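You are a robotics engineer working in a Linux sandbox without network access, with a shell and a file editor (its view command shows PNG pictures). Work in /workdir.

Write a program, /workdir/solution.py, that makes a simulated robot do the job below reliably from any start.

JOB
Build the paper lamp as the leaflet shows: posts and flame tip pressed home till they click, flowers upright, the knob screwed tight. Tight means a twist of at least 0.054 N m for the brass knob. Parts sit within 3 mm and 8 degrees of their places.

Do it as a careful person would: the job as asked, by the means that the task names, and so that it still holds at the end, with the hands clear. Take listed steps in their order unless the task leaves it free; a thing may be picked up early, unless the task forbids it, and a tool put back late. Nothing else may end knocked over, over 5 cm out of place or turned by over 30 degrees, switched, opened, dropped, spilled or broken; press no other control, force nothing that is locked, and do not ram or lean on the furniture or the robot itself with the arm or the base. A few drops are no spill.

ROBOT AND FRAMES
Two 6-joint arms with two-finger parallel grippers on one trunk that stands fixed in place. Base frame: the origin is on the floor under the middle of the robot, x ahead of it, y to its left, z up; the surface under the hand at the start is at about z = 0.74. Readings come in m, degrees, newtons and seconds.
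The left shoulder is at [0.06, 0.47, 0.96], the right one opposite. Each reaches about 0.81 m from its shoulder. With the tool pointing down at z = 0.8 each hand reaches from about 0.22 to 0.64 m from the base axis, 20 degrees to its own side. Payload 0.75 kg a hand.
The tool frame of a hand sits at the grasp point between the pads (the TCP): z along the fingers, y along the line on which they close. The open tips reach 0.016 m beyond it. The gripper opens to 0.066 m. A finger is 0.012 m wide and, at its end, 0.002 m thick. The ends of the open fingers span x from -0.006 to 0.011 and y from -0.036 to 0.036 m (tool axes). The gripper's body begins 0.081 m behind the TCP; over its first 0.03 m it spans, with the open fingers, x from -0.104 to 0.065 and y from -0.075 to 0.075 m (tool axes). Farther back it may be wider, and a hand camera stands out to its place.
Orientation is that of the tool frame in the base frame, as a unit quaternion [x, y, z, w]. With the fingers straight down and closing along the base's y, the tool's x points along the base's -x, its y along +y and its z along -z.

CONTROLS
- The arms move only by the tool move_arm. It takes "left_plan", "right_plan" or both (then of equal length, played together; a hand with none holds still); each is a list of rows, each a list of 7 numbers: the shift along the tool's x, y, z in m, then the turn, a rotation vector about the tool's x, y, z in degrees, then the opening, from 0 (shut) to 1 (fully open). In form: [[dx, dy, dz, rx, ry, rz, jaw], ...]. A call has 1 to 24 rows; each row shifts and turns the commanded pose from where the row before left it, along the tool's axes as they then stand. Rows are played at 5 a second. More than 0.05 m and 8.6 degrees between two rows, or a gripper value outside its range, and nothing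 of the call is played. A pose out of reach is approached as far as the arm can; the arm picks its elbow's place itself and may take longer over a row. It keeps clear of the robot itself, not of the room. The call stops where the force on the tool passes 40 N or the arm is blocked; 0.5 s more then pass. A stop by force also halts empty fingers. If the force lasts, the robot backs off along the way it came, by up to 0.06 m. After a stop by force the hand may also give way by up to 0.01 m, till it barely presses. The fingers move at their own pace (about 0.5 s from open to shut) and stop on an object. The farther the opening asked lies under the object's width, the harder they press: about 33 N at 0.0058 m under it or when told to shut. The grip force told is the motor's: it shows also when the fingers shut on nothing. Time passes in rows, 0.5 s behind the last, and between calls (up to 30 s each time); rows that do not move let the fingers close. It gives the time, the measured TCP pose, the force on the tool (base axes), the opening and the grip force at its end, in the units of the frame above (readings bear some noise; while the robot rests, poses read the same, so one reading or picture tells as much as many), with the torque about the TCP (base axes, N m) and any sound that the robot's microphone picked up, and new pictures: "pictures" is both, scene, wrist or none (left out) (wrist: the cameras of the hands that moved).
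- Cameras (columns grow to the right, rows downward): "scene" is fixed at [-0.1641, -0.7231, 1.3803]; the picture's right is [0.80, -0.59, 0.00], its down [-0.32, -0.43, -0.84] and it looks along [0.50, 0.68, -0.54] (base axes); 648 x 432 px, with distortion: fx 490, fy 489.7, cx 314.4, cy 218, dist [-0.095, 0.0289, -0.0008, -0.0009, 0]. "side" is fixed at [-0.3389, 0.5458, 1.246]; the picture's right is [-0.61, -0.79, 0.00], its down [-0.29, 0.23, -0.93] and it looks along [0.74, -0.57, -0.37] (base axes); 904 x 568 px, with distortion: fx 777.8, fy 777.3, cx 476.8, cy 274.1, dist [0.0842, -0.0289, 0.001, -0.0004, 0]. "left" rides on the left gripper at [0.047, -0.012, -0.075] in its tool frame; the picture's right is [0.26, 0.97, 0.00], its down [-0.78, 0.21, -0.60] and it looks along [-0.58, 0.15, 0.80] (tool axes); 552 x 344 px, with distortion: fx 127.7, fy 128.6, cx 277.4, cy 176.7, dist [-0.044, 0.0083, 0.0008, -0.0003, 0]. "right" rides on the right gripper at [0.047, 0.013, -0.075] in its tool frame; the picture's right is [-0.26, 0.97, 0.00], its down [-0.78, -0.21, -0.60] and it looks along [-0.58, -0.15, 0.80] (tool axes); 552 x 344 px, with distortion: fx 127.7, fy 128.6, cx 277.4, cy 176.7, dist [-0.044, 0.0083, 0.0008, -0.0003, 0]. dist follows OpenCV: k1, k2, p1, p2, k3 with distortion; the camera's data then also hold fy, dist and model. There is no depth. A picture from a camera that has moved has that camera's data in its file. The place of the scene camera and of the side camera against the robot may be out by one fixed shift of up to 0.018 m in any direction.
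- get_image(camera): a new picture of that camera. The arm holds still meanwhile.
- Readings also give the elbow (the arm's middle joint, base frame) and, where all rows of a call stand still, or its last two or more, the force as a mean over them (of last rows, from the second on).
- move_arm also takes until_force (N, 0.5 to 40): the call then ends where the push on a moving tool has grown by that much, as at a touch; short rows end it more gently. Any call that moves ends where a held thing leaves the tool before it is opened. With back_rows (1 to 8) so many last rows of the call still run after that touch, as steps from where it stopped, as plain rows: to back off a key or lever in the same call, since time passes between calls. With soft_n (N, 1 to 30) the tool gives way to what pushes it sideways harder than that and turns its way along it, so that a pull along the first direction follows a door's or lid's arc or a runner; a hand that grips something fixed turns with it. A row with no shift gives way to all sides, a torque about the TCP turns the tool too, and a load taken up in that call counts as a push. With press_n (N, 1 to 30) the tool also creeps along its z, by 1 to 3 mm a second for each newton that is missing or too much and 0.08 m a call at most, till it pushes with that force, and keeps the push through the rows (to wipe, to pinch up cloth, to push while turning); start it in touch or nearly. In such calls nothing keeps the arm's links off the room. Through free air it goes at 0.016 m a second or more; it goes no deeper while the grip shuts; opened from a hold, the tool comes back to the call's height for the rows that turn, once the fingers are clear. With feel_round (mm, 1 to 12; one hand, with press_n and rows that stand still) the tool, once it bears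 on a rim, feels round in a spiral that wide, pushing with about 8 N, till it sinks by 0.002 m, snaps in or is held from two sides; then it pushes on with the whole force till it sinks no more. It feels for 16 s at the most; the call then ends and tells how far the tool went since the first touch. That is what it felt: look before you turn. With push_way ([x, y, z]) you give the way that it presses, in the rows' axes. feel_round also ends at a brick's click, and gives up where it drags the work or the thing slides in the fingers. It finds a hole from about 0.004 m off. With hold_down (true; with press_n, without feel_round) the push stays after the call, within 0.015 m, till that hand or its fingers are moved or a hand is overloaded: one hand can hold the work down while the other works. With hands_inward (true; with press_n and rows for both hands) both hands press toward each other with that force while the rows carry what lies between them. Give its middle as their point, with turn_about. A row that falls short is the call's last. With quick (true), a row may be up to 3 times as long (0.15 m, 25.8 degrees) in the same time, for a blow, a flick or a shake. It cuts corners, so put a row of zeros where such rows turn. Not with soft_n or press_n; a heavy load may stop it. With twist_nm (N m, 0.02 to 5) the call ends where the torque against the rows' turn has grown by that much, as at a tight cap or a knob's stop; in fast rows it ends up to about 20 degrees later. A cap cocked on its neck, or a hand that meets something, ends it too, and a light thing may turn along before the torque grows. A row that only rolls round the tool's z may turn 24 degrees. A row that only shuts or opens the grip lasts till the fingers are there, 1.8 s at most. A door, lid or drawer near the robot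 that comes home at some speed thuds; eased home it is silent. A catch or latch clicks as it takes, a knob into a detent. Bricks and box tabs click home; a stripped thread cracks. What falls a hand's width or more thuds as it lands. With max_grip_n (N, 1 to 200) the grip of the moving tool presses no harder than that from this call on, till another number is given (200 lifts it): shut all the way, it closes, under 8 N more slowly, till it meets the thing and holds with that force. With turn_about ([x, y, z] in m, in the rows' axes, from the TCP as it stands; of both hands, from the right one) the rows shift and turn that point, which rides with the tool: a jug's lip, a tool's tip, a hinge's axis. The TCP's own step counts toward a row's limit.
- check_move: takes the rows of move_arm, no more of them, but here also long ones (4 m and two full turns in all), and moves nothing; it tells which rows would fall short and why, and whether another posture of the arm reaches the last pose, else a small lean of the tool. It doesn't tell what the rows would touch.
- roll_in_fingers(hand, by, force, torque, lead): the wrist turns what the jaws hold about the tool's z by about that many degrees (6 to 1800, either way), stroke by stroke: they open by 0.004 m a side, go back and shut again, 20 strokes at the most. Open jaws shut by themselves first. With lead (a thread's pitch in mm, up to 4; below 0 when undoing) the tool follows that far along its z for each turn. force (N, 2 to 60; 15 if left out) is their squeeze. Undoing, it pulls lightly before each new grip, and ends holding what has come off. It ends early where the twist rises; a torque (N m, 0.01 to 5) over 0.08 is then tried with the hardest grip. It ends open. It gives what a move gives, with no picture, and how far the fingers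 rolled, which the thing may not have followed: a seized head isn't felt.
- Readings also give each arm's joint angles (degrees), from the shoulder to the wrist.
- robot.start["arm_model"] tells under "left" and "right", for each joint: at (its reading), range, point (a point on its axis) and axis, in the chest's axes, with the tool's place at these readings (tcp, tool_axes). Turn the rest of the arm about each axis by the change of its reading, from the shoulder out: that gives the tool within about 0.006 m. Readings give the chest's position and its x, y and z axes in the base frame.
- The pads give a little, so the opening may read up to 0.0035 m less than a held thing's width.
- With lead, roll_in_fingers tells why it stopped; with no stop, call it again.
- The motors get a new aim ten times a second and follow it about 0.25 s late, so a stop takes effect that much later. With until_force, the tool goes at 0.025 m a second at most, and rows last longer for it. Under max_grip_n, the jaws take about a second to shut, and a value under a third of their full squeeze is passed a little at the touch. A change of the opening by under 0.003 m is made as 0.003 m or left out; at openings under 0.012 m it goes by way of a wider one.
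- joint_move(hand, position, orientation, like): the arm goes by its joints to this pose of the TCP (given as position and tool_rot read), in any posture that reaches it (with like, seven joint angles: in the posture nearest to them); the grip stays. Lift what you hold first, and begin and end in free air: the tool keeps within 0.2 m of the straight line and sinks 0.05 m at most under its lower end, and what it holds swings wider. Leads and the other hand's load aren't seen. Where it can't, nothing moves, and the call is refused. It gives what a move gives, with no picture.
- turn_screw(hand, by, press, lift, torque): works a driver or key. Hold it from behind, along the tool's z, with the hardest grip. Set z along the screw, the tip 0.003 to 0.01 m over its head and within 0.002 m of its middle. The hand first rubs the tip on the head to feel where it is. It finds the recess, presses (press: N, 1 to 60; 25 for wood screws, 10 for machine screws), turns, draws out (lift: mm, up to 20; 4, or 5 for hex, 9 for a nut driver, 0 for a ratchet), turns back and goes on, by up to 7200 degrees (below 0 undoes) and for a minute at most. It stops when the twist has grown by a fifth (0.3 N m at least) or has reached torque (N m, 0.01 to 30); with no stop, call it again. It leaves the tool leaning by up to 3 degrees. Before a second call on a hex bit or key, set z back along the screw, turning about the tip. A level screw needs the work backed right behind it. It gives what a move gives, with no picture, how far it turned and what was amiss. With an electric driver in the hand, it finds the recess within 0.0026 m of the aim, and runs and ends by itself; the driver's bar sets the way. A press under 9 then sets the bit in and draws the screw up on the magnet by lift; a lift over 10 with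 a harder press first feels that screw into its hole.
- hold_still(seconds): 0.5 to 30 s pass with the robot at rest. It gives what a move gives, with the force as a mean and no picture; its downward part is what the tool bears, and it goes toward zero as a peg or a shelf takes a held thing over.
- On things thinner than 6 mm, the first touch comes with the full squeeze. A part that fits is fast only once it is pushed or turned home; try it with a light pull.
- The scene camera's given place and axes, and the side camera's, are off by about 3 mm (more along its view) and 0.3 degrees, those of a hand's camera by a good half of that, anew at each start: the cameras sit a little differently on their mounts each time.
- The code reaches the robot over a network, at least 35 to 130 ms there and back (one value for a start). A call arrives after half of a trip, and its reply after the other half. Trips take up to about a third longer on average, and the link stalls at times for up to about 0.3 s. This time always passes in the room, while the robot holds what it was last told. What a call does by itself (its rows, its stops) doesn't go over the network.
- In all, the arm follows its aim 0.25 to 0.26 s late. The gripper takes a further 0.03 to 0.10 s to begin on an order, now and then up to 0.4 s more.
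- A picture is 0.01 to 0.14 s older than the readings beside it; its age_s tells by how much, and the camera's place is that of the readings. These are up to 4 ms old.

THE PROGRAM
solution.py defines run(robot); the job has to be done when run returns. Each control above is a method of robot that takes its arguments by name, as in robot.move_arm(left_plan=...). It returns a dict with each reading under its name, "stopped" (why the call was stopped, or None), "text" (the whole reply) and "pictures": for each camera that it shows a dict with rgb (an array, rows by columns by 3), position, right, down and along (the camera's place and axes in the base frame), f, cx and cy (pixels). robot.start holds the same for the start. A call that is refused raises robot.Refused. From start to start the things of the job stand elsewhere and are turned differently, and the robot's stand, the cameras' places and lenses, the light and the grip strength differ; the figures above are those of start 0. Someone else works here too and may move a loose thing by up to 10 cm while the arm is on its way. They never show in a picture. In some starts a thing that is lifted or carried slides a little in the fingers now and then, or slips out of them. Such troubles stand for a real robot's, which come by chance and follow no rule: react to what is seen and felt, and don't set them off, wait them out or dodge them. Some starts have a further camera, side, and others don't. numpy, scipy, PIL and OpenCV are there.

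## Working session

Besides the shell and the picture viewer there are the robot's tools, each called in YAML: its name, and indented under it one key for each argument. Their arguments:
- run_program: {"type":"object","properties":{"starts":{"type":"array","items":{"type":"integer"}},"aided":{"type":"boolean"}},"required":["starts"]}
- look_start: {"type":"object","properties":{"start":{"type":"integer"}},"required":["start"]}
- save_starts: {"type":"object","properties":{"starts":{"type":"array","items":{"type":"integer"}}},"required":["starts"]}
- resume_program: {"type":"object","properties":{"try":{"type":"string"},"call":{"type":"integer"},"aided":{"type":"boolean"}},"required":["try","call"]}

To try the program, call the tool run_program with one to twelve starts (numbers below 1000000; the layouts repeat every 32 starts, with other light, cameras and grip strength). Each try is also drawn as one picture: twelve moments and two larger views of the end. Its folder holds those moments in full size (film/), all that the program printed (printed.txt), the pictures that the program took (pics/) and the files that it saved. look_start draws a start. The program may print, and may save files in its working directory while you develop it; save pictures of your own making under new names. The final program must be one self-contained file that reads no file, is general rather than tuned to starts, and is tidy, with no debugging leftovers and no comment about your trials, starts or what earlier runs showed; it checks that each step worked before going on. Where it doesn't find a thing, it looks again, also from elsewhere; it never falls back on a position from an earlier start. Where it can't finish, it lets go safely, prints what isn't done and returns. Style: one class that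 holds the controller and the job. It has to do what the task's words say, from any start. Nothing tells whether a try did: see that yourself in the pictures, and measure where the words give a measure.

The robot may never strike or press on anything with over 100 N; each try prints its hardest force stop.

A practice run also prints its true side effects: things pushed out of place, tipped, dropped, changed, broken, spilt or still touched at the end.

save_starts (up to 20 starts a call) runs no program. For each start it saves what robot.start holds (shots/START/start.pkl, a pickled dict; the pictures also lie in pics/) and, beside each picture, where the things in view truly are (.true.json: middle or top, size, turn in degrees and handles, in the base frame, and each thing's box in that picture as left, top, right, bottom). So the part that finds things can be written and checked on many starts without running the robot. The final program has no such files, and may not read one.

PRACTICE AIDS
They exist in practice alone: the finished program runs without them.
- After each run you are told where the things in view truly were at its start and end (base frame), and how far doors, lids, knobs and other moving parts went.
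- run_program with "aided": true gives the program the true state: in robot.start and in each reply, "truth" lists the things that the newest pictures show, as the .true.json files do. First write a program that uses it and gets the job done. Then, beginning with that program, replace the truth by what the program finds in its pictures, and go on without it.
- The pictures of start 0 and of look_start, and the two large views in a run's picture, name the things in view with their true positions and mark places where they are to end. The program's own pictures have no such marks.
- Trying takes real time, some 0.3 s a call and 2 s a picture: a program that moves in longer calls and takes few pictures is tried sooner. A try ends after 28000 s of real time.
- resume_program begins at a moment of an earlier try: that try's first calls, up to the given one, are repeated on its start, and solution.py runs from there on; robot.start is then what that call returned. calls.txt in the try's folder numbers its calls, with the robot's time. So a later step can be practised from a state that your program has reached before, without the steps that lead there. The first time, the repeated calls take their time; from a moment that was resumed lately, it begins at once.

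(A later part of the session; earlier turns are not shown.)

```bash
cd /workdir && cat src/50_parts.py src/55_find.py src/57_holds.py src/60_arm.py
```

```text
# The parts. Each has its origin in the middle of its underside and z up.

def turned(profile, warm=True):
    """A shape turned from a (radius, height) profile."""
    solids = [cylinder(2 * min(a[0], b[0]) + abs(a[0] - b[0]) * 0.5 - 2e-4, (a[1], b[1]))
              for a, b in zip(profile, profile[1:]) if b[1] > a[1]]
    return make_shape(solids, [], profile, 0.0015, warm)


CORNERS = [(0.05 * i, 0.05 * j) for i in (-1, 1) for j in (-1, 1)]
BASE_TOP, SOCKET_DEPTH, POST_TOP, GROOVE = 0.022, 0.012, 0.145, 0.0028
BASE = make_shape([prism(0.1316, (0, 0.0218)), cylinder(0.0492, (0, 0.0284))],
                  [prism(0.0169, (BASE_TOP - SOCKET_DEPTH, 0.03), at) for at in CORNERS]
                  + [cylinder(0.0395, (0.0218, 0.03))],
                  [(0.03, 0.022), (0.0248, 0.022), (0.0248, 0.0285), (0.0195, 0.0285), (0.0195, 0.022), (0, 0.022)])
POST = make_shape([prism(0.016, (0, POST_TOP)), cylinder(0.0078, (0, 0.154))],
                  [box(*pair, (0.013, 0.146)) for side in ((0.004, 0.009), (-0.009, -0.004))
                   for pair in ((side, (-GROOVE, GROOVE)), ((-GROOVE, GROOVE), side))],
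                  [(0.004, POST_TOP), (0.004, 0.154), (0.003, 0.155), (0, 0.155)])
PANE = make_shape([box((-0.045, 0.045), (-0.002, 0.002), (0, 0.13))])
LID = make_shape([prism(0.128, (0, 0.01)), cylinder(0.0058, (0, 0.02))],
                 [prism(0.0098, (-0.001, 0.011), at) for at in CORNERS]
                 + [prism(0.033, (-0.001, 0.011), 0.49 * np.array(at)) for at in CORNERS],
                 [(0.003, 0.01), (0.003, 0.02), (0, 0.02)])
CANDLE = turned([(0, 0), (0.019, 0), (0.019, 0.0414), (0.0034, 0.0414), (0.0034, 0.049), (0, 0.049)], warm=False)
FLAME = turned([(0, 0), (0.008, 0), (0.008, 0.0095), (0.0089, 0.015), (0.006, 0.025), (0.0005, 0.035), (0, 0.035)])
KNOB = turned([(0, 0), (0.0086, 0), (0.0086, 0.012), (0.0138, 0.012), (0.0138, 0.0208), (0, 0.0208)])

# The board with its rack and rails, the room round it, and a hand as it blocks a view.
RACK = box((-0.04, 0.07), (0.11, 0.305), (MAT_Z, 0.776))
BOARD = make_shape([RACK] + [box((-0.15, 0.045), (y - 0.005, y + 0.005), (MAT_Z, 0.758)) for y in (-0.23, -0.15)])
ROOM = Record(solids=[box((DESK_EDGE, 0.6), (-0.9, 0.9), (0.6, DESK_Z)),
                      box(*np.c_[MAT_MIDDLE - MAT_HALF, MAT_MIDDLE + MAT_HALF], (0.6, MAT_Z)),
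                      box((0.1, 0.6), (-0.9, 0.9), (0.6, 0.78)), box((0.17, 0.6), (-0.9, 0.9), (0.6, 0.9)),
                      box((0.12, 0.6), (-0.5, 0), (0.6, 0.86)), box((0.15, 0.6), (-0.5, 0), (0.6, 1.01)),
                      box((DESK_EDGE, 0.6), (0.47, 0.9), (0.6, 0.87)), box((DESK_EDGE, 0.6), (-0.9, -0.56), (0.6, 0.8)),
                      box((-0.12, 0.6), (-0.9, -0.68), (0.97, 1.3)), box((0.25, 0.6), (-0.9, 0.9), (0.6, 2))])
TRUNK = Record(solids=[box((-0.5, 0.178), (-0.62, 0.62), (0, 0.836))])
PEDESTAL = Record(solids=[cylinder(0.31, (-0.3, -0.11)), cylinder(0.22, (-0.3, 0.04))])


def hand_shape(opening):
    blocks = [box((-0.02, 0.025), (-0.075, 0.075), (-0.1, -0.075)), box((-0.105, 0.068), (-0.024, 0.024), (-0.14, -0.068)),
              prism(0.075, (-0.5, -0.1))]
    for depth, side in itertools.product(np.arange(0.008, 0.095, 0.008), (-1, 1)):
        size = min(depth, 0.07)
        across = sorted(side * (opening / 2 + np.array([0.0, 0.002 + 0.35 * size])))
        blocks.append(box((-0.001 - 0.33 * size, 0.01 + 0.3 * size), across, (0.016 - depth, 0.024 - depth)))
    return Record(solids=blocks, holes=[], low=np.array([-0.105, -0.075, -0.5]), high=np.array([0.068, 0.075, 0.016]))


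def finger_edges(opening):
    """The outline of both fingers, as a shape without a body."""
    lines = np.vstack([(FINGER_OUTLINE + Y * opening / 2) * [1, side, 1] for side in (-1, 1)])
    counts = np.ceil(norm(lines[:, 1] - lines[:, 0], axis=1) / 0.002).astype(int)
    return Record(points=np.vstack([np.linspace(*line, n) for line, n in zip(lines, counts)]),
                  tangents=np.repeat(unit(lines[:, 1] - lines[:, 0]), counts, 0), flanks=np.zeros((0, 4)),
                  solids=[], holes=[], low=np.zeros(3), high=np.zeros(3), warm=False)


def board_likeness(view, shifts):
    """How well warm wood and grey mat in a view match the board's plan, for each shift of the camera."""
    points = np.array([(x, y, MAT_Z) for x in np.arange(-0.18, 0.1, 0.01) for y in np.arange(-0.455, 0.46, 0.014)])
    warm = (np.abs(points[:, :2] - MAT_MIDDLE) > MAT_HALF).any(1)
    points[warm, 2] = DESK_Z
    for block in (*BOARD.solids, prism(0.132, (0, MAT_Z + BASE_TOP))):
        on = ((points[:, :2] > block.low[:2]) & (points[:, :2] < block.high[:2])).all(1)
        points[on, 2], warm[on] = block.high[2], True
    pixels = project(view, points - np.asarray(shifts)[:, None])
    colour = sample(view.soft, pixels)
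    weight = in_sight(view, pixels) * (colour.mean(-1) > 60) + 1e-6
    warmth = np.log(colour[..., 0] / colour[..., 2])
    a, b = (c - (c * weight).sum(1, keepdims=True) / weight.sum(1, keepdims=True) for c in (warmth, warm + 0 * warmth))
    return (a * b * weight).sum(1) / np.sqrt((a * a * weight).sum(1) * len(points) + 1e-9)


# Finding loose parts: colour tells where to try, edges tell which part it is and how it lies.

def rests(*leans):
    """The turns in which a part can lie, from pairs of a lean in degrees and a count of headings."""
    return [turn(Z * 2 * np.pi * k / count) @ turn(Y * rad(lean)) for lean, count in leans for k in range(count)]


LOOKS = {"candle": Record(tint="pale", rests=rests((0, 1), (90, 8)) + [turn(-Y * rad(18))]),
         "flame": Record(tint="yellow", rests=rests((0, 1), (90, 12))),
         "knob": Record(tint="yellow", rests=rests((0, 1), (180, 1), (70, 8))),
         "lid": Record(tint="dark", rests=rests((0, 48))[:12]),
         "base": Record(tint="dark", rests=rests((0, 48))[:12]),
         "pane": Record(tint="wood", rests=[turn(Z * rad(a)) @ turn(X * np.pi / 2) for a in range(0, 180, 10)]),
         "post": Record(tint="dark", rests=rests((90, 36)))}


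def tint(view, points, kind):
    """How far, from 0 to 1, the picture at these points has a part's colour, and how far glare lets that be told."""
    colour = sample(view.soft, project(view, points))
    r, g, b = np.log(colour / view.grey).T
    red, yellow = r - g, g - b
    trust = np.where((colour.min(1) > 225) & (kind != "pale"), 0.1, 1.0)
    return np.clip({"yellow": (yellow - 1.3 * red - 0.1) / 0.15,
                    "wood": (yellow - 0.05) / 0.15,
                    "dark": np.minimum((red - yellow) / 0.05, (red - 0.06) / 0.06),
                    "pale": (b + 0.2 - 3 * np.maximum(red - 0.1, 0) - 2 * np.maximum(yellow - 0.18, 0)
                             + 3 * np.clip(yellow - 0.02, 0, 0.08)) / 0.7}[kind], 0, 1), trust


def resting(shape, rotation, place):
    """The pose of a shape that lies on the mat or the desk with its middle over a place."""
    ground = MAT_Z if (np.abs(place - MAT_MIDDLE) < MAT_HALF).all() else DESK_Z
    middle = rotation @ shape.middle
    return pose([*(place - middle[:2]), ground - (shape.skin @ rotation[2]).min()], rotation)


def middle_of(thing):
    return apply(thing.pose, thing.shape.middle)


def kind_of(thing):
    return thing.name.split()[0]


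def others_in(view, thing):
    return [other for other in view.blockers if other.name != thing.name]


def contrast(views, thing):
    """By how much a thing's outline, where it is thought to be, holds more of its colour than the rim round it."""
    size, local, sums = norm(thing.shape.high - thing.shape.low) / 2 + 0.003, inverse(thing.pose), np.zeros((2, 2))
    disc = np.stack(np.meshgrid(*[np.linspace(-size, size, 30)] * 2), -1).reshape(-1, 2)
    for view in views:
        eye = view.pose[:3, 3]
        points = middle_of(thing) + disc @ np.linalg.svd([middle_of(thing) - eye])[2][1:]
        points = points[unblocked(view, points, others_in(view, thing))]
        inner, outer = (hidden(thing.shape, apply(local, eye), apply(local, 2 * points - eye), grow) for grow in (0, 0.004))
        colour, trust = tint(view, points, LOOKS[kind_of(thing)].tint)
        sums += [[colour[part] @ trust[part], trust[part].sum()] for part in (inner, outer & ~inner)]
    return (sums[:, 0] / (sums[:, 1] + 3)) @ [1, -1]


def fit_part(views, thing, shift, lean):
    """An edge fit of a single part that may be off by this much (m, degrees), with its contrast."""
    spin = lean if kind_of(thing) in ("base", "lid", "post", "pane") else 0
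    fit = fit_edges(views, [thing], leeway(shift, lean, spin, thing.pose[:3, :3]), middle_of(thing))
    fit.contrast = contrast(views, copy_at(thing, fit.pose))
    return fit


def sightings(views, thing, count=4):
    """Fits of a part at the places where the views show most of its colour, best first."""
    looks, shape, step = LOOKS[kind_of(thing)], thing.shape, 0.003
    cells = np.stack(np.meshgrid(np.arange(-0.21, 0.095, step), np.arange(-0.53, 0.47, step), indexing="ij"), -1)
    level = MAT_Z + 0.55 * (shape.high - shape.low).min()
    points, total, known = np.c_[cells.reshape(-1, 2), np.full(cells.size // 2, level)], 0.0, 1e-9
    for view in views:
        way = view.pose[:3, 3] - points
        colour, trust = tint(view, points, looks.tint)
        weight = trust * unblocked(view, points, others_in(view, thing)) * way[:, 2] ** 4 / norm(way, axis=1) ** 6
        total, known = total + weight * colour, known + weight
    plan, known = ((each.reshape(cells.shape[:2])).astype(np.float32) for each in (total / known, known > 0.3))
    reach = np.arange(-33, 34) * step
    patch = np.stack(np.meshgrid(reach, reach, [0.0], indexing="ij"), -1).reshape(-1, 3)
    answers = []
    for rotation in looks.rests:
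        local = inverse(resting(shape, rotation, np.zeros(2)))
        inner = hidden(shape, apply(local, Z * 9), apply(local, patch + Z * DESK_Z)).reshape(67, 67).astype(np.float32)
        outer = cv2.dilate(inner, cv2.getStructuringElement(cv2.MORPH_ELLIPSE, (7, 7))) - inner
        inside, around = (cv2.filter2D(plan * known, -1, mask, borderType=0)
                          / (cv2.filter2D(known, -1, mask, borderType=0) + 0.15 * mask.sum()) for mask in (inner, outer))
        answers.append((inside - around) * (cv2.filter2D(known, -1, inner, borderType=0) > 0.5 * inner.sum()))
    answers, fits, first = np.array(answers), [], np.max(answers)
    for _ in range(count):
        best = answers.max()
        if best < (0.4 * first if fits else 0.06):
            break
        place = cells[np.unravel_index(answers.max(0).argmax(), plan.shape)]
        near = norm(cells - place, axis=-1) < 0.008
        nearest = sorted(views, key=lambda view: norm(view.pose[:3, 3] - [*place, level]) + (
            not unblocked(view, np.array([[*place, level]]), others_in(view, thing))[0]))[:3]
        for k in np.argsort(-answers[:, near].max(1))[:8]:
            if answers[k, near].max() > 0.75 * best:
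                guess = resting(shape, looks.rests[k], cells[near][answers[k, near].argmax()])
                fit = fit_part(nearest, copy_at(thing, guess), 0.0035, 9 if shape.high[2] > 0.02 else 3)
                fits.append(fit)
        answers[:, norm(cells - place, axis=-1) < 0.02] = 0
    return sorted(fits, key=lambda fit: -fit.quality * fit.contrast)


# How each part is handled. A hold is a tool pose in the part's frame, listed with how much it is disliked.

def hold(point, tilt, depth):
    """The fingers lean by tilt degrees toward the part's x and reach past the point by depth."""
    return tool_pose(point, 0, tilt) @ pose([-0.004, 0, depth - 0.016])


def spins(count):
    return [pose((0, 0, 0), turn(Z * 2 * np.pi * k / count)) for k in range(count)]


HANDLING = {
    "candle": Record(width=0.038, play=0.009, spins=spins(18), lift=0.03, rim=0.007, aim=0.0006,
                     holds=[(abs(t - 35) / 30, hold((0, 0, 0.027), t, 0.009)) for t in (0, 15, 30, 45, 60)]),
    "flame": Record(width=0.017, play=0.006, spins=spins(18), lift=0.03, rim=0.008, aim=0.0007,
                    holds=[(abs(t - 52) / 20, hold((0, 0, 0.012), t, 0.0045)) for t in (30, 45, 55, 65, 75, 88)]),
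    "post": Record(width=0.016, play=0.006, spins=spins(4), lift=0.03, rim=SOCKET_DEPTH, aim=0.0005,
                   holds=[(abs(t - 55) / 20, hold((0, 0, 0.07), t, 0.005)) for t in (45, 55, 65, 75, 90)]),
    "pane": Record(width=0.004, play=0.007, spins=spins(2), lift=0.04, rim=0.132, aim=0.0008,
                   holds=[(abs(t - 22) / 15, hold((-t / 2000, 0, 0.124), t, 0.005)) for t in (10, 22, 33, 45, 60)]),
    "lid": Record(width=0.016, play=0.005, spins=spins(4), lift=0.03, rim=0.01, aim=0.0012,
                  holds=[(abs(t - 15) / 20, hold((-0.024, 0, 0.0065), t, 0.003)) for t in (0, 15, 30, 45)]),
    "knob": Record(width=0.028, play=0.007, spins=spins(18), lift=0.03, rim=0.01, aim=0.001,
                   holds=[(t / 30, hold((0, 0, 0.016), t, 0.007)) for t in (0, 20, 35, 50, 65)])}


class Stuck(Exception):
    """A step cannot be done from here."""


class Unreachable(Stuck):
    """The robot would not play a move; nothing of it was sent."""


class LampBuilder:
    """The controller of both arms and the job. All poses are in the board's frame."""

    def __init__(self, robot):
        self.robot, self.reply, self.random = robot, robot.start, np.random.default_rng(0)
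        self.left, self.right = self.arms = [self.make_arm(side) for side in ("left", "right")]
        self.take_readings(robot.start)
        for arm in self.arms:
            self.lose_command(arm)
        self.board, self.things, self.lamp, self.survey = make_thing("board", BOARD, np.eye(4)), [], [], []

    def other(self, arm):
        return self.left if arm is self.right else self.right

    # Calibration: from the motors' readings to the true poses of the camera and the fingers.

    def make_arm(self, side):
        start = self.robot.start
        read = pose(start[side + "_position"], Rotation.from_quat(start[side + "_tool_rot"]).as_matrix())
        mount = inverse(read) @ make_view(start["pictures"][side]).pose
        spread = np.r_[rad([1.5, 1, 1, 3, 2, 1]), [0.003] * 3, rad([0.5] * 3), 0.03, 0.03, 0.005]
        return Record(side=side, mount=mount, eye=mount.copy(), errors=np.zeros(15), covariance=np.diag(spread ** 2),
                      anchor=None, grey=np.full(3, 128.0), masks={}, jaw=1.0, held=None, grip=None)

    @staticmethod
    def model_camera(arm, q):
        tool = chain(arm.side, q + arm.errors[:6])[0]
        return shifted(tool @ pose(arm.errors[6:9], turn(arm.errors[9:12])) @ arm.mount, arm.errors[12:])

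    def model_slope(self, arm, q):
        """How the camera moves with each error: joint offsets, the tool's offset, the robot's place."""
        tool, camera = chain(arm.side, q + arm.errors[:6])[0], self.model_camera(arm, q)
        axes, lever = tool[:3, :3], camera[:3, 3] - arm.errors[12:] - tool[:3, 3]
        slope = np.zeros((6, 15))
        slope[:, :6] = jacobian(arm.side, q + arm.errors[:6], tool[:3, 3] + lever)
        slope[:3, 6:9], slope[:3, 9:12], slope[3:, 9:12] = axes, np.cross(axes.T, lever).T, axes
        slope[:3, 12:] = np.eye(3)
        return slope

    def camera_at(self, arm, q):
        """The model's camera pose, corrected by the last sighting as far as that was near."""
        camera = self.model_camera(arm, q)
        if arm.anchor is None:
            return camera
        return twisted(camera, arm.anchor[1] * np.exp(-(norm(q - arm.anchor[0]) / 0.5) ** 2))

    def tool(self, arm, q=None):
        return self.camera_at(arm, arm.q if q is None else q) @ inverse(arm.eye)

    def solve(self, arm, tool):
        """The joint readings at which the fingers truly have this pose, or None."""
        ideal = tool @ arm.eye @ inverse(pose(arm.errors[6:9], turn(arm.errors[9:12])) @ arm.mount)
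        ideal = shifted(ideal, -arm.errors[12:])
        for _ in range(2):
            q = joints_for(arm.side, ideal)
            if q is None:
                return None
            q = q - arm.errors[:6]
            if not ((q > JOINT_LOW) & (q < JOINT_HIGH)).all():
                return None
            if arm.anchor is None or norm(q - arm.anchor[0]) > 1:
                break
            ideal = twisted(ideal, twist_between(self.tool(arm, q), tool))
        return q

    def learn(self, arm, fit):
        """Adds a true camera pose to the arm's calibration."""
        q, noise = arm.q.copy(), np.linalg.inv(fit.information + np.eye(6))
        slope, miss = self.model_slope(arm, q), twist_between(self.model_camera(arm, q), fit.pose)
        gain = arm.covariance @ slope.T @ np.linalg.inv(slope @ arm.covariance @ slope.T + MODEL_SCATTER + noise)
        arm.errors = arm.errors + gain @ miss
        arm.covariance = arm.covariance - gain @ slope @ arm.covariance + np.eye(15) * 4e-9
        miss = twist_between(self.model_camera(arm, q), fit.pose)
        arm.anchor = (q, MODEL_SCATTER @ np.linalg.solve(MODEL_SCATTER + noise, miss))

    def take_readings(self, reply):
        self.reply = reply
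        for arm in self.arms:
            read = pose(reply[arm.side + "_position"], Rotation.from_quat(reply[arm.side + "_tool_rot"]).as_matrix())
            arm.q = joints_near(arm.side, rad(np.delete(reply[arm.side + "_joint angles"], 2)), read, (1e4, 1e3))
            arm.width, arm.squeeze = reply[arm.side + "_width"], reply[arm.side + "_finger_force"]
            self.carry_along(arm)

    def carry_along(self, arm):
        if arm.held is not None:
            arm.held.pose = self.tool(arm) @ arm.grip

    # Motion: joint paths with the friction's dead band added, sent as rows.

    @staticmethod
    def lose_command(arm):
        """The robot has set the commanded pose itself: it lies somewhere near the readings."""
        arm.aim = arm.q + dead_band(arm.side, arm.q)[0]
        slope = jacobian(arm.side, arm.q, SHOULDER[arm.side])
        arm.doubt = slope @ slope.T * rad(1.0) ** 2 + np.eye(6) * 1e-5

    @staticmethod
    def track_command(arm, way, moved):
        """Corrects the commanded pose as it is kept here, from where a free move came to rest."""
        middle, half = dead_band(arm.side, arm.q)
        miss = arm.q + middle + way * moved * half - arm.aim
        slope = np.linalg.pinv(jacobian(arm.side, arm.q, SHOULDER[arm.side]))
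        at_tool = np.linalg.pinv(jacobian(arm.side, arm.q))
        noise = at_tool @ MODEL_SCATTER @ at_tool.T + np.diag(np.where(moved, rad(0.06), 3 * half) ** 2)
        arm.doubt = arm.doubt + np.diag([3e-8] * 3 + [1e-7] * 3)
        if miss @ np.linalg.solve(slope @ arm.doubt @ slope.T + noise, miss) > 40:
            arm.doubt = arm.doubt + np.diag([4e-6] * 3 + [2e-5] * 3)
        gain = arm.doubt @ slope.T @ np.linalg.inv(slope @ arm.doubt @ slope.T + noise)
        arm.aim, arm.doubt = arm.aim + slope @ gain @ miss, arm.doubt - gain @ slope @ arm.doubt

    def send(self, arm, aims, opening=None, **options):
        """Plays commanded joint angles, at least a row for each."""
        arm.jaw = arm.jaw if opening is None else float(np.clip(opening / FULL_OPENING, 0, 1))
        rows, last, path = [], chain(arm.side, arm.aim)[0], []
        for begin, end in zip([arm.aim, *aims], aims):
            rates = np.array([jacobian(arm.side, q) @ (end - begin) for q in np.linspace(begin, end, 4)])
            count = int(max(norm(rates[:, :3], axis=1).max() / 0.044, deg(norm(rates[:, 3:], axis=1).max()) / 7.6)) + 1
            for q in np.linspace(begin, end, count + 1)[1:]:
                here = chain(arm.side, q)[0]
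                step, last = twist_between(np.eye(4), inverse(last) @ here), here
                rows.append([*map(float, step[:3]), *map(float, deg(step[3:])), arm.jaw])
                path.append(q)
        for first in range(0, len(rows), 24):
            plan = {arm.side + "_plan": rows[first:first + 24]}
            if len(rows) > 5 and "fall short" in self.robot.check_move(**plan)["text"]:
                raise Unreachable("the %s arm would fall short" % arm.side)
            self.take_readings(self.robot.move_arm(**plan, **options))
            arm.aim = path[first:first + 24][-1]
            if self.reply["stopped"] or "out of reach" in self.reply["text"]:
                self.lose_command(arm)
                raise Stuck("the %s arm stopped: %s" % (arm.side, self.reply["stopped"] or "out of reach"))

    def follow(self, arm, path, opening=None, push=None, free=True, **options):
        """Moves through joint readings, leading each joint by its friction; push adds a force (N) at the TCP."""
        aims, last, way, travel = [], arm.q, np.zeros(6), np.zeros(6)
        for q in path:
            moving = np.abs(q - last) > rad(0.05)
            travel = np.where(moving, np.where(np.sign(q - last) == way, travel, 0) + np.abs(q - last), travel)
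            way, last = np.where(moving, np.sign(q - last), way), np.where(moving, q, last)
            middle, half = dead_band(arm.side, q)
            aims.append(q + middle + way * half)
            if push is not None:
                aims[-1] += jacobian(arm.side, q)[:3].T @ push / STIFFNESS
        self.send(arm, aims, opening, **options)
        if free and push is None:
            self.track_command(arm, way, travel > rad(0.3))

    def line(self, arm, goal, step=0.02, start=None):
        """Joint readings along the straight line to a tool pose."""
        start = self.tool(arm) if start is None else start
        twist = twist_between(start, goal)
        count = int(max(norm(twist[:3]), norm(twist[3:]) * 0.2) / step) + 1
        path = [self.solve(arm, twisted(start, twist * k / count)) for k in range(1, count + 1)]
        if any(q is None for q in path):
            raise Stuck("a pose is out of reach")
        return path

    def glide(self, arm, goal, step=0.02, **options):
        self.follow(arm, self.line(arm, goal, step), **options)

    def settle(self, arm, goal, tolerance=0.001, tries=4, point=(0, 0, 0)):
        """Moves until the readings put a point of the tool frame within the tolerance of its goal."""
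        for _ in range(tries):
            if norm(apply(self.tool(arm), point) - apply(goal, point)) < tolerance:
                return
            self.glide(arm, goal)

    def set_opening(self, arm, opening, **options):
        self.send(arm, [arm.aim], opening, **options)

    # Keeping clear of things.

    def spheres(self, arm, q, opening):
        tool, origins = self.tool(arm, q), chain(arm.side, q + arm.errors[:6])[2] + arm.errors[12:]
        local = hand_spheres(round(opening, 3))
        if arm.held is not None:
            points = arm.held.shape.skin
            local = np.vstack([local, np.c_[apply(arm.grip, points), np.zeros(len(points))]])
        forearm = np.c_[np.linspace(origins[2], origins[3], 7), np.full(7, 0.04)]
        return np.vstack([np.c_[apply(tool, local[:, :3]), local[:, 3]], forearm])

    def clearance(self, arm, path, opening=None, ignore=(), alone=False):
        """For each joint reading of a path, the gap between the arm with its load and all else."""
        opening = max(arm.width, arm.jaw * FULL_OPENING) if opening is None else opening
        balls = np.array([self.spheres(arm, q, opening) for q in path])
        own = balls[..., :3] - arm.errors[12:]
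        upper = np.array([chain(arm.side, q)[2][2] for q in path])[:, None] - SHOULDER[arm.side]
        along = np.clip(((own - SHOULDER[arm.side]) * upper).sum(-1) / UPPER_ARM ** 2, 0, 1)
        gaps = norm(own - SHOULDER[arm.side] - along[..., None] * upper, axis=-1) - 0.06
        gaps[:, -7:] = 1
        gaps = np.minimum.reduce([gaps, distance(ROOM, balls[..., :3]), distance(TRUNK, own),
                                  distance(PEDESTAL, own - SHOULDER[arm.side])])
        for thing in (self.board, *self.things):
            if thing.pose is not None and not any(thing is skipped for skipped in (arm.held, *ignore)):
                gaps = np.minimum(gaps, distance(thing.shape, apply(inverse(thing.pose), balls[..., :3])))
        if not alone:
            other = self.other(arm)
            theirs = self.spheres(other, other.q, other.width)
            apart = cdist(balls[..., :3].reshape(-1, 3), theirs[:, :3]) - theirs[:, 3]
            gaps = np.minimum(gaps, apart.min(1).reshape(gaps.shape))
        return (gaps - balls[..., 3]).min(1)

    @staticmethod
    def comfort(q):
        """How far, in degrees, a posture is from a straight elbow, a straight wrist and the joints' ends."""
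        return deg(min(q[2] - rad(25), q[4] - rad(12), rad(158) - q[2], *(JOINT_HIGH - q), *(q - JOINT_LOW)[[0, 1, 3, 5]]))

    def travel(self, arm, goal, margin=0.02):
        """Goes to joint readings by the shortest found way that keeps clear of things."""
        ends = np.array([self.tool(arm, q)[:3, 3] for q in (arm.q, goal)])
        end_gaps = self.clearance(arm, [arm.q, goal])

        def passable(begin, end):
            path = np.linspace(begin, end, int(np.abs(end - begin) @ [0.6, 0.6, 0.5, 0.2, 0.25, 0.15] / 0.025) + 2)
            away = cdist([self.tool(arm, q)[:3, 3] for q in path], ends)
            need = np.minimum(margin, (np.minimum(0.7 * end_gaps, end_gaps - 0.002) + 0.15 * away).min(1))
            return all((self.clearance(arm, path[k::3]) > need[k::3]).all() for k in range(min(3, len(path))))

        for attempt in range(120):
            vias = [arm.q.copy(), goal.copy()]
            for via in vias:
                via[1:3] -= min(attempt * 0.07, 0.6) * self.random.uniform((0.3, 0), (1, 0.7))
                via += self.random.normal(size=6) * np.clip(attempt - 8, 0, 40) * 0.008
                via[2], via[4] = min(via[2], rad(152)), max(via[4], rad(18))
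            stops = [arm.q, *(np.clip(vias, JOINT_LOW, JOINT_HIGH) if attempt else []), goal]
            if all(passable(*pair) for pair in zip(stops, stops[1:])):
                ease = goal + (stops[-2] - goal) * min(0.5, rad(2) / max(np.abs(stops[-2] - goal).max(), 1e-9))
                with contextlib.suppress(Unreachable):
                    return self.follow(arm, [*stops[1:-1], ease, goal])
        raise Stuck("there is no free way for the %s arm" % arm.side)

    def park(self, arm):
        q = joints_for(arm.side, tool_pose([0.24, -0.42 * MIRROR[arm.side], 1.06]))
        if np.abs(q - arm.q).max() > rad(5):
            self.travel(arm, q)
```

```bash
cd /workdir && cat src/70_see.py src/80_handle.py src/85_job.py dev/hooks.py dev/e5.py dev/show.py build.py
```

```text
    # Looking.

    def snap(self, arm):
        """A picture of the hand's camera, with the pose that the calibration gives it."""
        view = make_view(self.robot.get_image(camera=arm.side)["pictures"][arm.side])
        arm.q = joints_near(arm.side, arm.q, view.pose @ inverse(arm.mount), (1e4, 1e4))
        opening, other = round(arm.width, 3), self.other(arm)
        if opening not in arm.masks:
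            arm.masks[opening] = past_fingers(view, arm.eye, opening)
        view.free, view.pose, view.grey, view.opening = arm.masks[opening], self.camera_at(arm, arm.q), arm.grey, arm.width
        view.blockers = [self.board, make_thing("hand", hand_shape(other.width), self.tool(other), 0.002)]
        return view

    def look(self, arm):
        """A picture whose pose is put right on the mat's grid, which also calibrates the arm."""
        view = self.snap(arm)
        marks, slope = grid_marks(view), self.model_slope(arm, arm.q)
        if arm.anchor is None:
            fit = self.search_grid(arm, view, marks, 11)
        else:
            weight = np.linalg.inv(slope @ arm.covariance @ slope.T + 2 * MODEL_SCATTER)
            fit = fit_grid(marks, view.pose, (view.pose, weight))
            if fit.share < 0.6:
                fit = max(fit, self.search_grid(arm, view, marks, 3), key=lambda each: each.hits)
        view.sure = fit.hits > 150 and fit.share > 0.55
        if view.sure:
            self.learn(arm, fit)
            view.pose = self.camera_at(arm, arm.q)
            cells = np.floor((fit.points[:, :2] - MAT_MIDDLE) / GRID)
            cells, counts = np.unique(cells, axis=0, return_counts=True)
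            middles = (cells[counts > 3] + 0.5) * GRID + MAT_MIDDLE
            if len(middles) > 15:
                middles = project(view, np.c_[middles, np.full(len(middles), MAT_Z)])
                view.grey = arm.grey = np.median(sample(view.soft, middles), axis=0)
        self.carry_along(arm)
        view.blockers += [copy_at(thing, thing.pose) for thing in self.things if thing.pose is not None]
        return view

    def search_grid(self, arm, view, marks, span):
        """Finds the grid from far off; at first sight the board's outline tells which cell is which."""
        fits = [fit_grid(marks, guess) for guess in grid_guesses(marks, view.pose, self.tool(arm)[:3, 3], span)]
        fit = max(fits, key=lambda each: each.hits, default=Record(hits=0, share=0.0))
        if arm.anchor is None and fit.hits:
            cells = GRID * np.array([(i, j, 0) for i in range(-3, 4) for j in range(-3, 4)])
            likeness = board_likeness(Record(**{**vars(view), "pose": fit.pose}), cells)
            fit = fit_grid(marks, shifted(fit.pose, cells[likeness.argmax()]))
        return fit

    def viewpoint(self, arm, point, span, shun=(), margin=0.025):
        """Joint readings from which the hand's camera sees a point from this far, unlike the cameras to shun."""
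        sight, found = unit(np.array([-0.26, -0.06 * MIRROR[arm.side], 1.0])), []
        for azimuth, tilt in itertools.product(range(-120, 121, 20), range(-20, 61, 15)):
            axes = tool_pose(point, azimuth, tilt)
            q = self.solve(arm, shifted(axes, -axes[:3, :3] @ (arm.eye[:3, 3] + span * sight)))
            if q is not None and self.comfort(q) > 3:
                way = axes[:3, :3] @ sight
                alike = sum(max(0.0, 1 - norm(way - unit(point - view.pose[:3, 3])) / 0.6) for view in shun)
                found.append((2 * way[2] + 2 * alike + 0.15 * norm(q - arm.q) - 0.01 * min(self.comfort(q), 25), q))
        for _, q in sorted(found, key=lambda each: each[0]):
            eye = self.camera_at(arm, q)[:3, 3]
            tall = [thing for thing in self.things if thing.pose is not None and thing is not arm.held
                    and distance(thing.shape, apply(inverse(thing.pose), point)) > 0.004]
            if self.clearance(arm, [q])[0] > margin and not any(
                    hidden(t.shape, apply(inverse(t.pose), eye), apply(inverse(t.pose), [point]), 0.003)[0] for t in tall):
                return q
        return None

    def inspect(self, arm, point, span, shun=()):
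        """A view of a point from about this far, or None where the arm cannot get one."""
        for farther in (1.0, 1.25, 1.6):
            q = self.viewpoint(arm, np.asarray(point, float), span * farther, shun)
            if q is not None:
                self.travel(arm, q)
                return self.look(arm)
        return None

    def find_board(self):
        """Places the board roughly, from the first pictures of all cameras."""
        shifts = np.array([(-x, -y, 0) for x in np.arange(0.3, 0.7, 0.02) for y in np.arange(-0.3, 0.3, 0.02)])
        likeness = 0.0
        for name, picture in self.robot.start["pictures"].items():
            view = make_view(picture)
            if name in MIRROR:
                view.free = past_fingers(view, getattr(self, name).eye, FULL_OPENING)
            likeness = likeness + board_likeness(view, shifts)
        for arm in self.arms:
            arm.errors[12:] = shifts[likeness.argmax()]

    def calibrate(self, arm, points):
        """Looks over the arm's side of the board; the views also show where the camera sits on the hand."""
        views = []
        for point in points:
            view = self.inspect(arm, [*point, MAT_Z], 0.23 if views else 0.27, views[-1:])
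            views += [view] if view and view.sure else []
        if len(views) < 2:
            raise Stuck("the %s hand's camera does not find the craft board" % arm.side)
        own = [Record(**{**vars(view), "pose": arm.eye, "free": np.ones_like(view.free), "blockers": []})
               for view in views]
        fit = fit_edges(own, [make_thing("fingers", finger_edges(arm.width), np.eye(4))], leeway(0.002, 0, 0))
        if fit.quality > 0.5:
            arm.eye, arm.masks = inverse(fit.pose) @ arm.eye, {}
        return views

    # Finding parts.

    def nearest_arm(self, point):
        return min(self.arms, key=lambda arm: self.span(arm, point))

    @staticmethod
    def span(arm, point):
        return norm((point - SHOULDER[arm.side] - arm.errors[12:])[:2])

    def close_views(self, point, count=2, span=0.13):
        arm, views = self.nearest_arm(point), []
        self.make_room(arm)
        for _ in range(count):
            view = self.inspect(arm, point, span, views)
            views += [view] if view else []
        return views

    def make_room(self, arm):
        if self.other(arm).held is None:
            self.park(self.other(arm))

    def confirm(self, thing):
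        """Looks closely where a part is thought to lie; True, and its pose made exact, where it is there."""
        size = norm(thing.shape.high - thing.shape.low)
        views = self.close_views(middle_of(thing), 2, 0.11 + 0.4 * size)
        if not views:
            return False
        fit = fit_part(views, thing, 0.003, 8 if size < 0.1 else 2)
        if fit.quality * fit.contrast < 0.3 or fit.quality < 0.6:
            near = [each for each in sightings(views, thing, 2)
                    if norm(apply(each.pose, thing.shape.middle) - middle_of(thing)) < 0.05]
            fit = max([fit, *near], key=lambda each: each.quality * each.contrast)
        note("confirm", thing.name, fit.quality, fit.contrast, 1e3 * (fit.pose[:3, 3] - thing.pose[:3, 3]))
        if fit.quality < 0.52 or fit.contrast < 0.2:
            return False
        thing.pose = fit.pose
        return True

    # Planning how to take and place.

    def stance(self, arm, thing, place, grasp, rise, ignore=()):
        """The easiest way for an arm to have this hold on a part at a place, with room to come, go and rise."""
        way, found = HANDLING[kind_of(thing)], []
        for spin in way.spins:
            tool = place @ spin @ grasp
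            path = []
            for each in (shifted(tool, Z * rise), tool, tool @ pose(-Z * 0.04)):
                q = self.solve(arm, each)
                if q is None or self.comfort(q) < 2:
                    break
                path.append(q)
            else:
                ease = min(self.comfort(q) for q in path)
                found.append(Record(cost=max(0, 22 - ease) ** 2 / 200 + 0.1 * (abs(path[1][5]) + abs(path[1][3])),
                                    arm=arm, spin=spin, grasp=grasp, path=path))
        best = None
        for each in sorted(found, key=lambda each: each.cost):
            if best is None or each.cost < best.cost:
                gap = self.clearance(arm, each.path, way.width + 2 * way.play, (thing, *ignore), alone=True).min()
                each.cost += max(0, 0.006 - gap) * 150
                if gap > 0 and (best is None or each.cost < best.cost):
                    best = each
        return best

    def plan(self, thing, source, goal, rise, arms=None):
        """The best stances in which one arm takes a part at the source and has it at the goal, or None."""
        way, found = HANDLING[kind_of(thing)], []
        for arm, (dislike, grasp) in itertools.product(arms or self.arms, way.holds):
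            place = self.stance(arm, thing, goal, grasp, rise)
            take = place and self.stance(arm, thing, source, grasp, way.lift)
            if take:
                found.append(Record(cost=dislike + place.cost + take.cost, arm=arm, take=take, place=place))
        return min(found, key=lambda each: each.cost, default=None)

    # Taking and letting go.

    def take(self, thing, stance):
        """Grips a part, after a last look at it from just above."""
        arm, way = stance.arm, HANDLING[kind_of(thing)]
        self.set_opening(arm, way.width + 2 * way.play)
        self.travel(arm, stance.path[2])
        view = self.look(arm)
        small = norm(thing.shape.high - thing.shape.low) < 0.1
        freedom = leeway((0.003, 0.003, 0.0005), 1.5 if small else 0.4, 7 if small else 2)
        fit = fit_edges([view], [thing], freedom, middle_of(thing))
        note("take", thing.name, fit.quality, fit.count, 1e3 * (apply(fit.pose, thing.shape.middle) - middle_of(thing)))
        if fit.quality < 0.45:
            raise Stuck("the %s is not where it was" % thing.name)
        thing.pose = fit.pose
        tool = thing.pose @ stance.spin @ stance.grasp
        self.glide(arm, tool @ pose(-Z * 0.015))
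        self.glide(arm, tool, 0.008)
        self.settle(arm, tool, 0.0015, 3, (0, 0, 0.012))
        self.set_opening(arm, 0.0)
        note("gripped", arm.width, arm.squeeze, 1e3 * twist_between(tool, self.tool(arm))[:3])
        if not way.width - 0.0045 < arm.width < way.width + 0.003 or arm.width < 0.0004:
            self.let_go(arm, way.width + 2 * way.play)
            raise Stuck("the fingers did not get hold of the %s" % thing.name)
        thing.pose = thing.pose @ stance.spin
        grip = inverse(self.tool(arm)) @ thing.pose
        grip[1, 3] -= apply(grip, apply(stance.grasp, (0.004, 0, 0.012)))[1]
        arm.held, arm.grip = thing, grip
        self.expect_load(arm)

    @staticmethod
    def expect_load(arm):
        slope = jacobian(arm.side, arm.q, SHOULDER[arm.side]) @ (jacobian(arm.side, arm.q)[2] / STIFFNESS)
        arm.doubt = arm.doubt + np.outer(slope, slope) * 0.5 ** 2

    def rise(self, arm, height):
        self.glide(arm, shifted(self.tool(arm), Z * height), 0.012)

    def relax(self, arm):
        self.follow(arm, [arm.q], free=False)

    def let_go(self, arm, opening):
        """Opens the fingers and draws them back."""
        self.relax(arm)
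        arm.held = None
        self.set_opening(arm, opening)
        self.expect_load(arm)
        self.glide(arm, self.tool(arm) @ pose(-Z * 0.04), 0.012)

    def see_grip(self, arm, view, shift=0.002, lean=3.0):
        """Measures how the held part sits in the fingers."""
        thing, tool = arm.held, self.tool(arm)
        freedom = leeway((shift, 0.0005, shift), (0.3 * lean, lean), 0.3 * lean, tool[:3, :3])
        fit = fit_edges([view], [thing], freedom, apply(tool, (0.004, 0, 0.011)))
        note("grip", fit.quality, fit.count, 1e3 * (fit.pose[:3, 3] - thing.pose[:3, 3]), fit.amount, fit.sigma)
        if fit.quality > 0.4:
            arm.grip = inverse(tool) @ fit.pose
            self.carry_along(arm)
        return fit

    # Putting parts into the lamp.

    def see_lamp(self, views, shift=0.0015):
        """Measures where the lamp stands."""
        base = self.lamp[0]
        self.move_lamp(pose([*base.pose[:2, 3], base.ground], turn(Z * heading(base.pose))))
        fit = fit_edges(views, self.lamp, leeway((shift, shift, 0.0004), 0.15, 500 * shift))
        note("lamp", fit.quality, fit.count, 1e3 * fit.pose[:3, 3], deg(heading(fit.pose)), fit.sigma)
        if fit.quality > 0.35:
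            self.move_lamp(fit.pose)
        return fit

    def move_lamp(self, place):
        for thing in self.lamp:
            thing.pose = place @ thing.seat

    def offset(self, arm, seat):
        """How far the held part's origin is from its seat."""
        return arm.held.pose[:3, 3] - (self.lamp[0].pose @ seat)[:3, 3]

    def over(self, arm, seat, height, aside=(0, 0)):
        """The tool pose that has the held part this far over its seat."""
        return shifted(self.lamp[0].pose @ seat, [*aside, height]) @ inverse(arm.grip)

    def sight(self, arm, **options):
        view = self.look(arm)
        self.see_lamp([view])
        self.see_grip(arm, view, **options)

    def landing(self, arm, seat, height):
        """Where the held part meets this height over its seat when the shoulder alone lowers it, and the turn for it."""
        way = jacobian(arm.side, arm.q + arm.errors[:6], arm.held.pose[:3, 3] - arm.errors[12:])[:3, 1]
        offset = self.offset(arm, seat)
        angle = (height - offset[2]) / way[2]
        return (offset + way * angle)[:2], angle

    def hover(self, arm, seat, rim, aside, tolerance):
        """Brings the held part just over the rim, so that it would land this far aside of its seat."""
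        drift = self.landing(arm, seat, self.offset(arm, seat)[2] - 0.003)[0] - self.offset(arm, seat)[:2]
        for attempt in range(6):
            path = [self.solve(arm, self.over(arm, seat, rim + height, aside - drift)) for height in (0.006, 0.003)]
            if any(q is None for q in path):
                raise Stuck("the seat is out of reach")
            self.follow(arm, path[attempt > 0:], free=attempt > 0 or self.offset(arm, seat)[2] > rim + 0.002)
            miss = self.landing(arm, seat, rim)[0] - aside
            note("hover", 1e3 * miss, 1e3 * (self.offset(arm, seat)[2] - rim))
            if norm(miss) < tolerance * (1 + 0.15 * attempt) and self.offset(arm, seat)[2] > rim + 0.001:
                return

    def peck(self, arm, seat, height):
        """Lowers the held part by the shoulder alone; the friction holds the other joints, the wrist braced."""
        middle, half = dead_band(arm.side, arm.q)
        lead = 0.6 * np.clip(-8 * jacobian(arm.side, arm.q)[2], -1, 1) * [0, 0, 0.5, 1, 1, 1]
        lead[1] = 1
        aim = arm.q + middle + lead * half
        aim[1] += self.landing(arm, seat, height)[1]
        self.send(arm, [aim])

    # The job.

    def add(self, name, shape, place=None):
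        self.things.append(make_thing(name, shape, place))
        return self.things[-1]

    def named(self, kind):
        return [thing for thing in self.things if kind_of(thing) == kind]

    def take_stock(self):
        """Calibrates both arms while they look over the board, and finds the parts."""
        self.find_board()
        base = self.add("base", BASE, pose(Z * MAT_Z))
        base.seat, base.ground, self.lamp = np.eye(4), MAT_Z, [base]
        for k in range(4):
            self.add("pane %d" % k, PANE, pose([0.015, 0.135 + 0.048 * k, 0.75]))
            self.add("post %d" % k, POST, pose([-0.125 + 0.048 * k, -0.1122, 0.766], turn(X * np.pi / 2)))
        for arm in (self.right, self.left):
            self.park(self.other(arm))
            self.survey += self.calibrate(arm, SURVEY[arm.side])
        self.see_lamp(self.survey, 0.003)
        for name, shape in (("lid", LID), ("candle", CANDLE), ("flame", FLAME), ("knob", KNOB)):
            thing = self.add(name, shape)
            for fit in sightings(self.survey, thing)[:1]:
                note("found", name, fit.quality, fit.contrast, 1e3 * apply(fit.pose, shape.middle))
                thing.pose = fit.pose
                for view in self.survey:
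                    view.blockers.append(make_thing(name, shape, fit.pose, 0.002))
import pickle,time,sys,traceback
np.set_printoptions(precision=2,suppress=True,linewidth=200,floatmode='fixed',sign=' ')
def mmdeg(t): return np.r_[t[:3]*1000,deg(t[3:])]
_LOG=open('log.txt','w'); VIEWS=[]; J=[None]
def say(*a):
    print('[%6.1f #%d]'%(J[0].reply.get('time_s',0) if J[0] else 0,CALLS[0]),*a,file=_LOG,flush=True)
CALLS=[0]
def note(*a): say('  ',*[round(float(x),4 if abs(x)<0.1 else 2) if isinstance(x,(float,np.floating)) else x for x in a])
class Spy:
    def __init__(s,r): s.r=r; s.start=r.start; s.Refused=r.Refused; s.truth=r.start.get('truth')
    def __getattr__(s,n):
        f=getattr(s.r,n)
        def g(**k):
            CALLS[0]+=1; out=f(**k)
            if out.get('truth'): s.truth=out['truth']
            known=('time_s','left_','right_','chest','left joints allow','right joints allow')
            extra=[l for l in out['text'].split('\n') if not l.startswith(known)] if n!='get_image' else []
            if n=='check_move':
                if 'fall short' in out['text']: say('   !! check',out['text'][:160])
                return out
            if out.get('stopped') or extra: say('   !!',n,out.get('stopped'),extra)
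            return out
        return g
def pack(v): return dict(rgb=v.rgb.astype(np.uint8),pose=v.pose,focal=v.focal,centre=v.centre,lens=v.lens,free=np.packbits(v.free>0.99),grey=v.grey,opening=v.opening,sure=v.sure,
    blockers=[(b.name,b.pose,b.grow) for b in v.blockers])
_look=LampBuilder.look
def look(s,arm):
    cam=s.camera_at(arm,arm.q); v=_look(s,arm); v.n=len(VIEWS)
    VIEWS.append(dict(pack(v),side=arm.side,eye=arm.eye,call=CALLS[0],truth=s.robot.truth,held=arm.held and arm.held.name,grip=arm.grip,tool=s.tool(arm),lamp=[t.name for t in s.lamp]))
    say('   look',v.n,arm.side,'sure' if v.sure else 'UNSURE',mmdeg(twist_between(cam,v.pose))); return v
LampBuilder.look=look
def guarded(fn):
    def run(robot):
        if globals().get('RESUME'):
            j=J[0]=object.__new__(LampBuilder); d,CALLS[0]=pickle.load(open('/workdir/runs/'+RESUME,'rb')); vars(j).update(d); j.robot=Spy(robot)
            for t in j.things: t.shape=globals()[kind_of(t).upper()]
        else: j=J[0]=LampBuilder(Spy(robot))
        try: fn(j)
        except Exception: say(traceback.format_exc()); print(traceback.format_exc()[-300:])
        pickle.dump(VIEWS,open('views.pkl','wb'))
    return run
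def save(j,tag):
    r=j.robot; j.robot=None; sv=j.survey; j.survey=[]; rp=j.reply; j.reply={k:v for k,v in rp.items() if k!='pictures'}
    masks=[a.masks for a in j.arms]
    for a in j.arms: a.masks={}
    pickle.dump((vars(j),CALLS[0]),open(f'state_{tag}.pkl','wb')); j.robot=r; j.survey=sv; j.reply=rp
    for a,m in zip(j.arms,masks): a.masks=m
    say('SAVED',tag,CALLS[0])
def truth(j,name): return [t for t in j.robot.truth if t['name']==name]
RESUME='012_start14/state_candle.pkl'
def trial(j,name,seat,press):
    th=[t for t in j.named(name) if t not in j.lamp][0] if 0 else [t for t in j.named(name) if not any(t is u for u in j.lamp)][0]; way=HANDLING[name]
    if name!='post': assert j.confirm(th)
    t0=time.process_time(); p=j.plan(th,th.pose,j.lamp[0].pose@seat,way.rim+0.02); arm=p.arm
    say('plan',name,arm.side,p.cost,deg(p.take.path[1]),deg(p.place.path[1]),deg(np.arccos(-p.take.grasp[2,2])))
    j.make_room(arm); j.take(th,p.take); j.rise(arm,way.lift); j.see_grip(arm,j.look(arm))
    seat=seat@p.place.spin
    j.travel(arm,j.solve(arm,j.over(arm,seat,way.rim+0.012))); j.sight(arm); say('offset',j.offset(arm,seat)*1e3)
    for k in range(8):
        j.hover(arm,seat,way.rim,np.zeros(2),0.0004)
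        j.peck(arm,seat,way.rim-0.005); a=j.offset(arm,seat)*1e3; j.sight(arm,shift=0.001,lean=1); say('PECK',a,j.offset(arm,seat)*1e3,j.reply[arm.side+'_contact_force'])
        if j.offset(arm,seat)[2]<way.rim-0.0025: break
    j.glide(arm,j.over(arm,seat,-0.002),0.003,push=-Z*1.0); say('down',j.offset(arm,seat)*1e3,j.reply[arm.side+'_contact_force'])
    for f in press:
        j.follow(arm,[arm.q],push=-Z*f); say('press',f,j.offset(arm,seat)*1e3,j.reply[arm.side+'_contact_force'],j.reply.get('sound'))
    j.relax(arm); j.sight(arm); say('end',j.offset(arm,seat)*1e3)
    j.let_go(arm,way.width+2*way.play); th.seat=seat; j.lamp.append(th); j.move_lamp(j.lamp[0].pose); j.look(arm)
@guarded
def run(j):
    trial(j,'flame',pose(Z*(BASE_TOP+0.042)),[4,8,12,16,20,25]); save(j,'flame')
    trial(j,'post',pose([-0.05,-0.05,0.01]),[4,8,12,16,20,25]); save(j,'post')
# show.py run half scale cols n1 n2 ... : crops round the held part's origin (or TCP) with overlays
from dv import *
run=sys.argv[1]; h=int(sys.argv[2]); sc=float(sys.argv[3]); cols=int(sys.argv[4]); V=load(run); ims=[]
for a in sys.argv[5:]:
    v=V[int(a.rstrip('r'))]; held=[b for b in v.blockers if b.name==v.held]; lamp=[b for b in v.blockers if b.name in v.lamp]
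    c=held[0].pose[:3,3] if held else v.tool[:3,3]
    ims.append(draw(v,[] if a.endswith('r') else [g for g in (held,lamp) if g],c if h else None,(h,int(h*0.8)),sc))
mont(ims,'/workdir/pics/a.png',cols,1)
import glob,sys
src=''.join(open(f).read() for f in sorted(glob.glob('/workdir/src/*.py')))
open('/workdir/dev/core.py','w').write(src)
if len(sys.argv)>1 and sys.argv[1]=='final': open('/workdir/solution.py','w').write(src)
elif len(sys.argv)>1: open('/workdir/solution.py','w').write(src+'\n\n'+open('/workdir/dev/hooks.py').read()+'\n\n'+open(f'/workdir/dev/{sys.argv[1]}.py').read())
compile(src,'core','exec')
```

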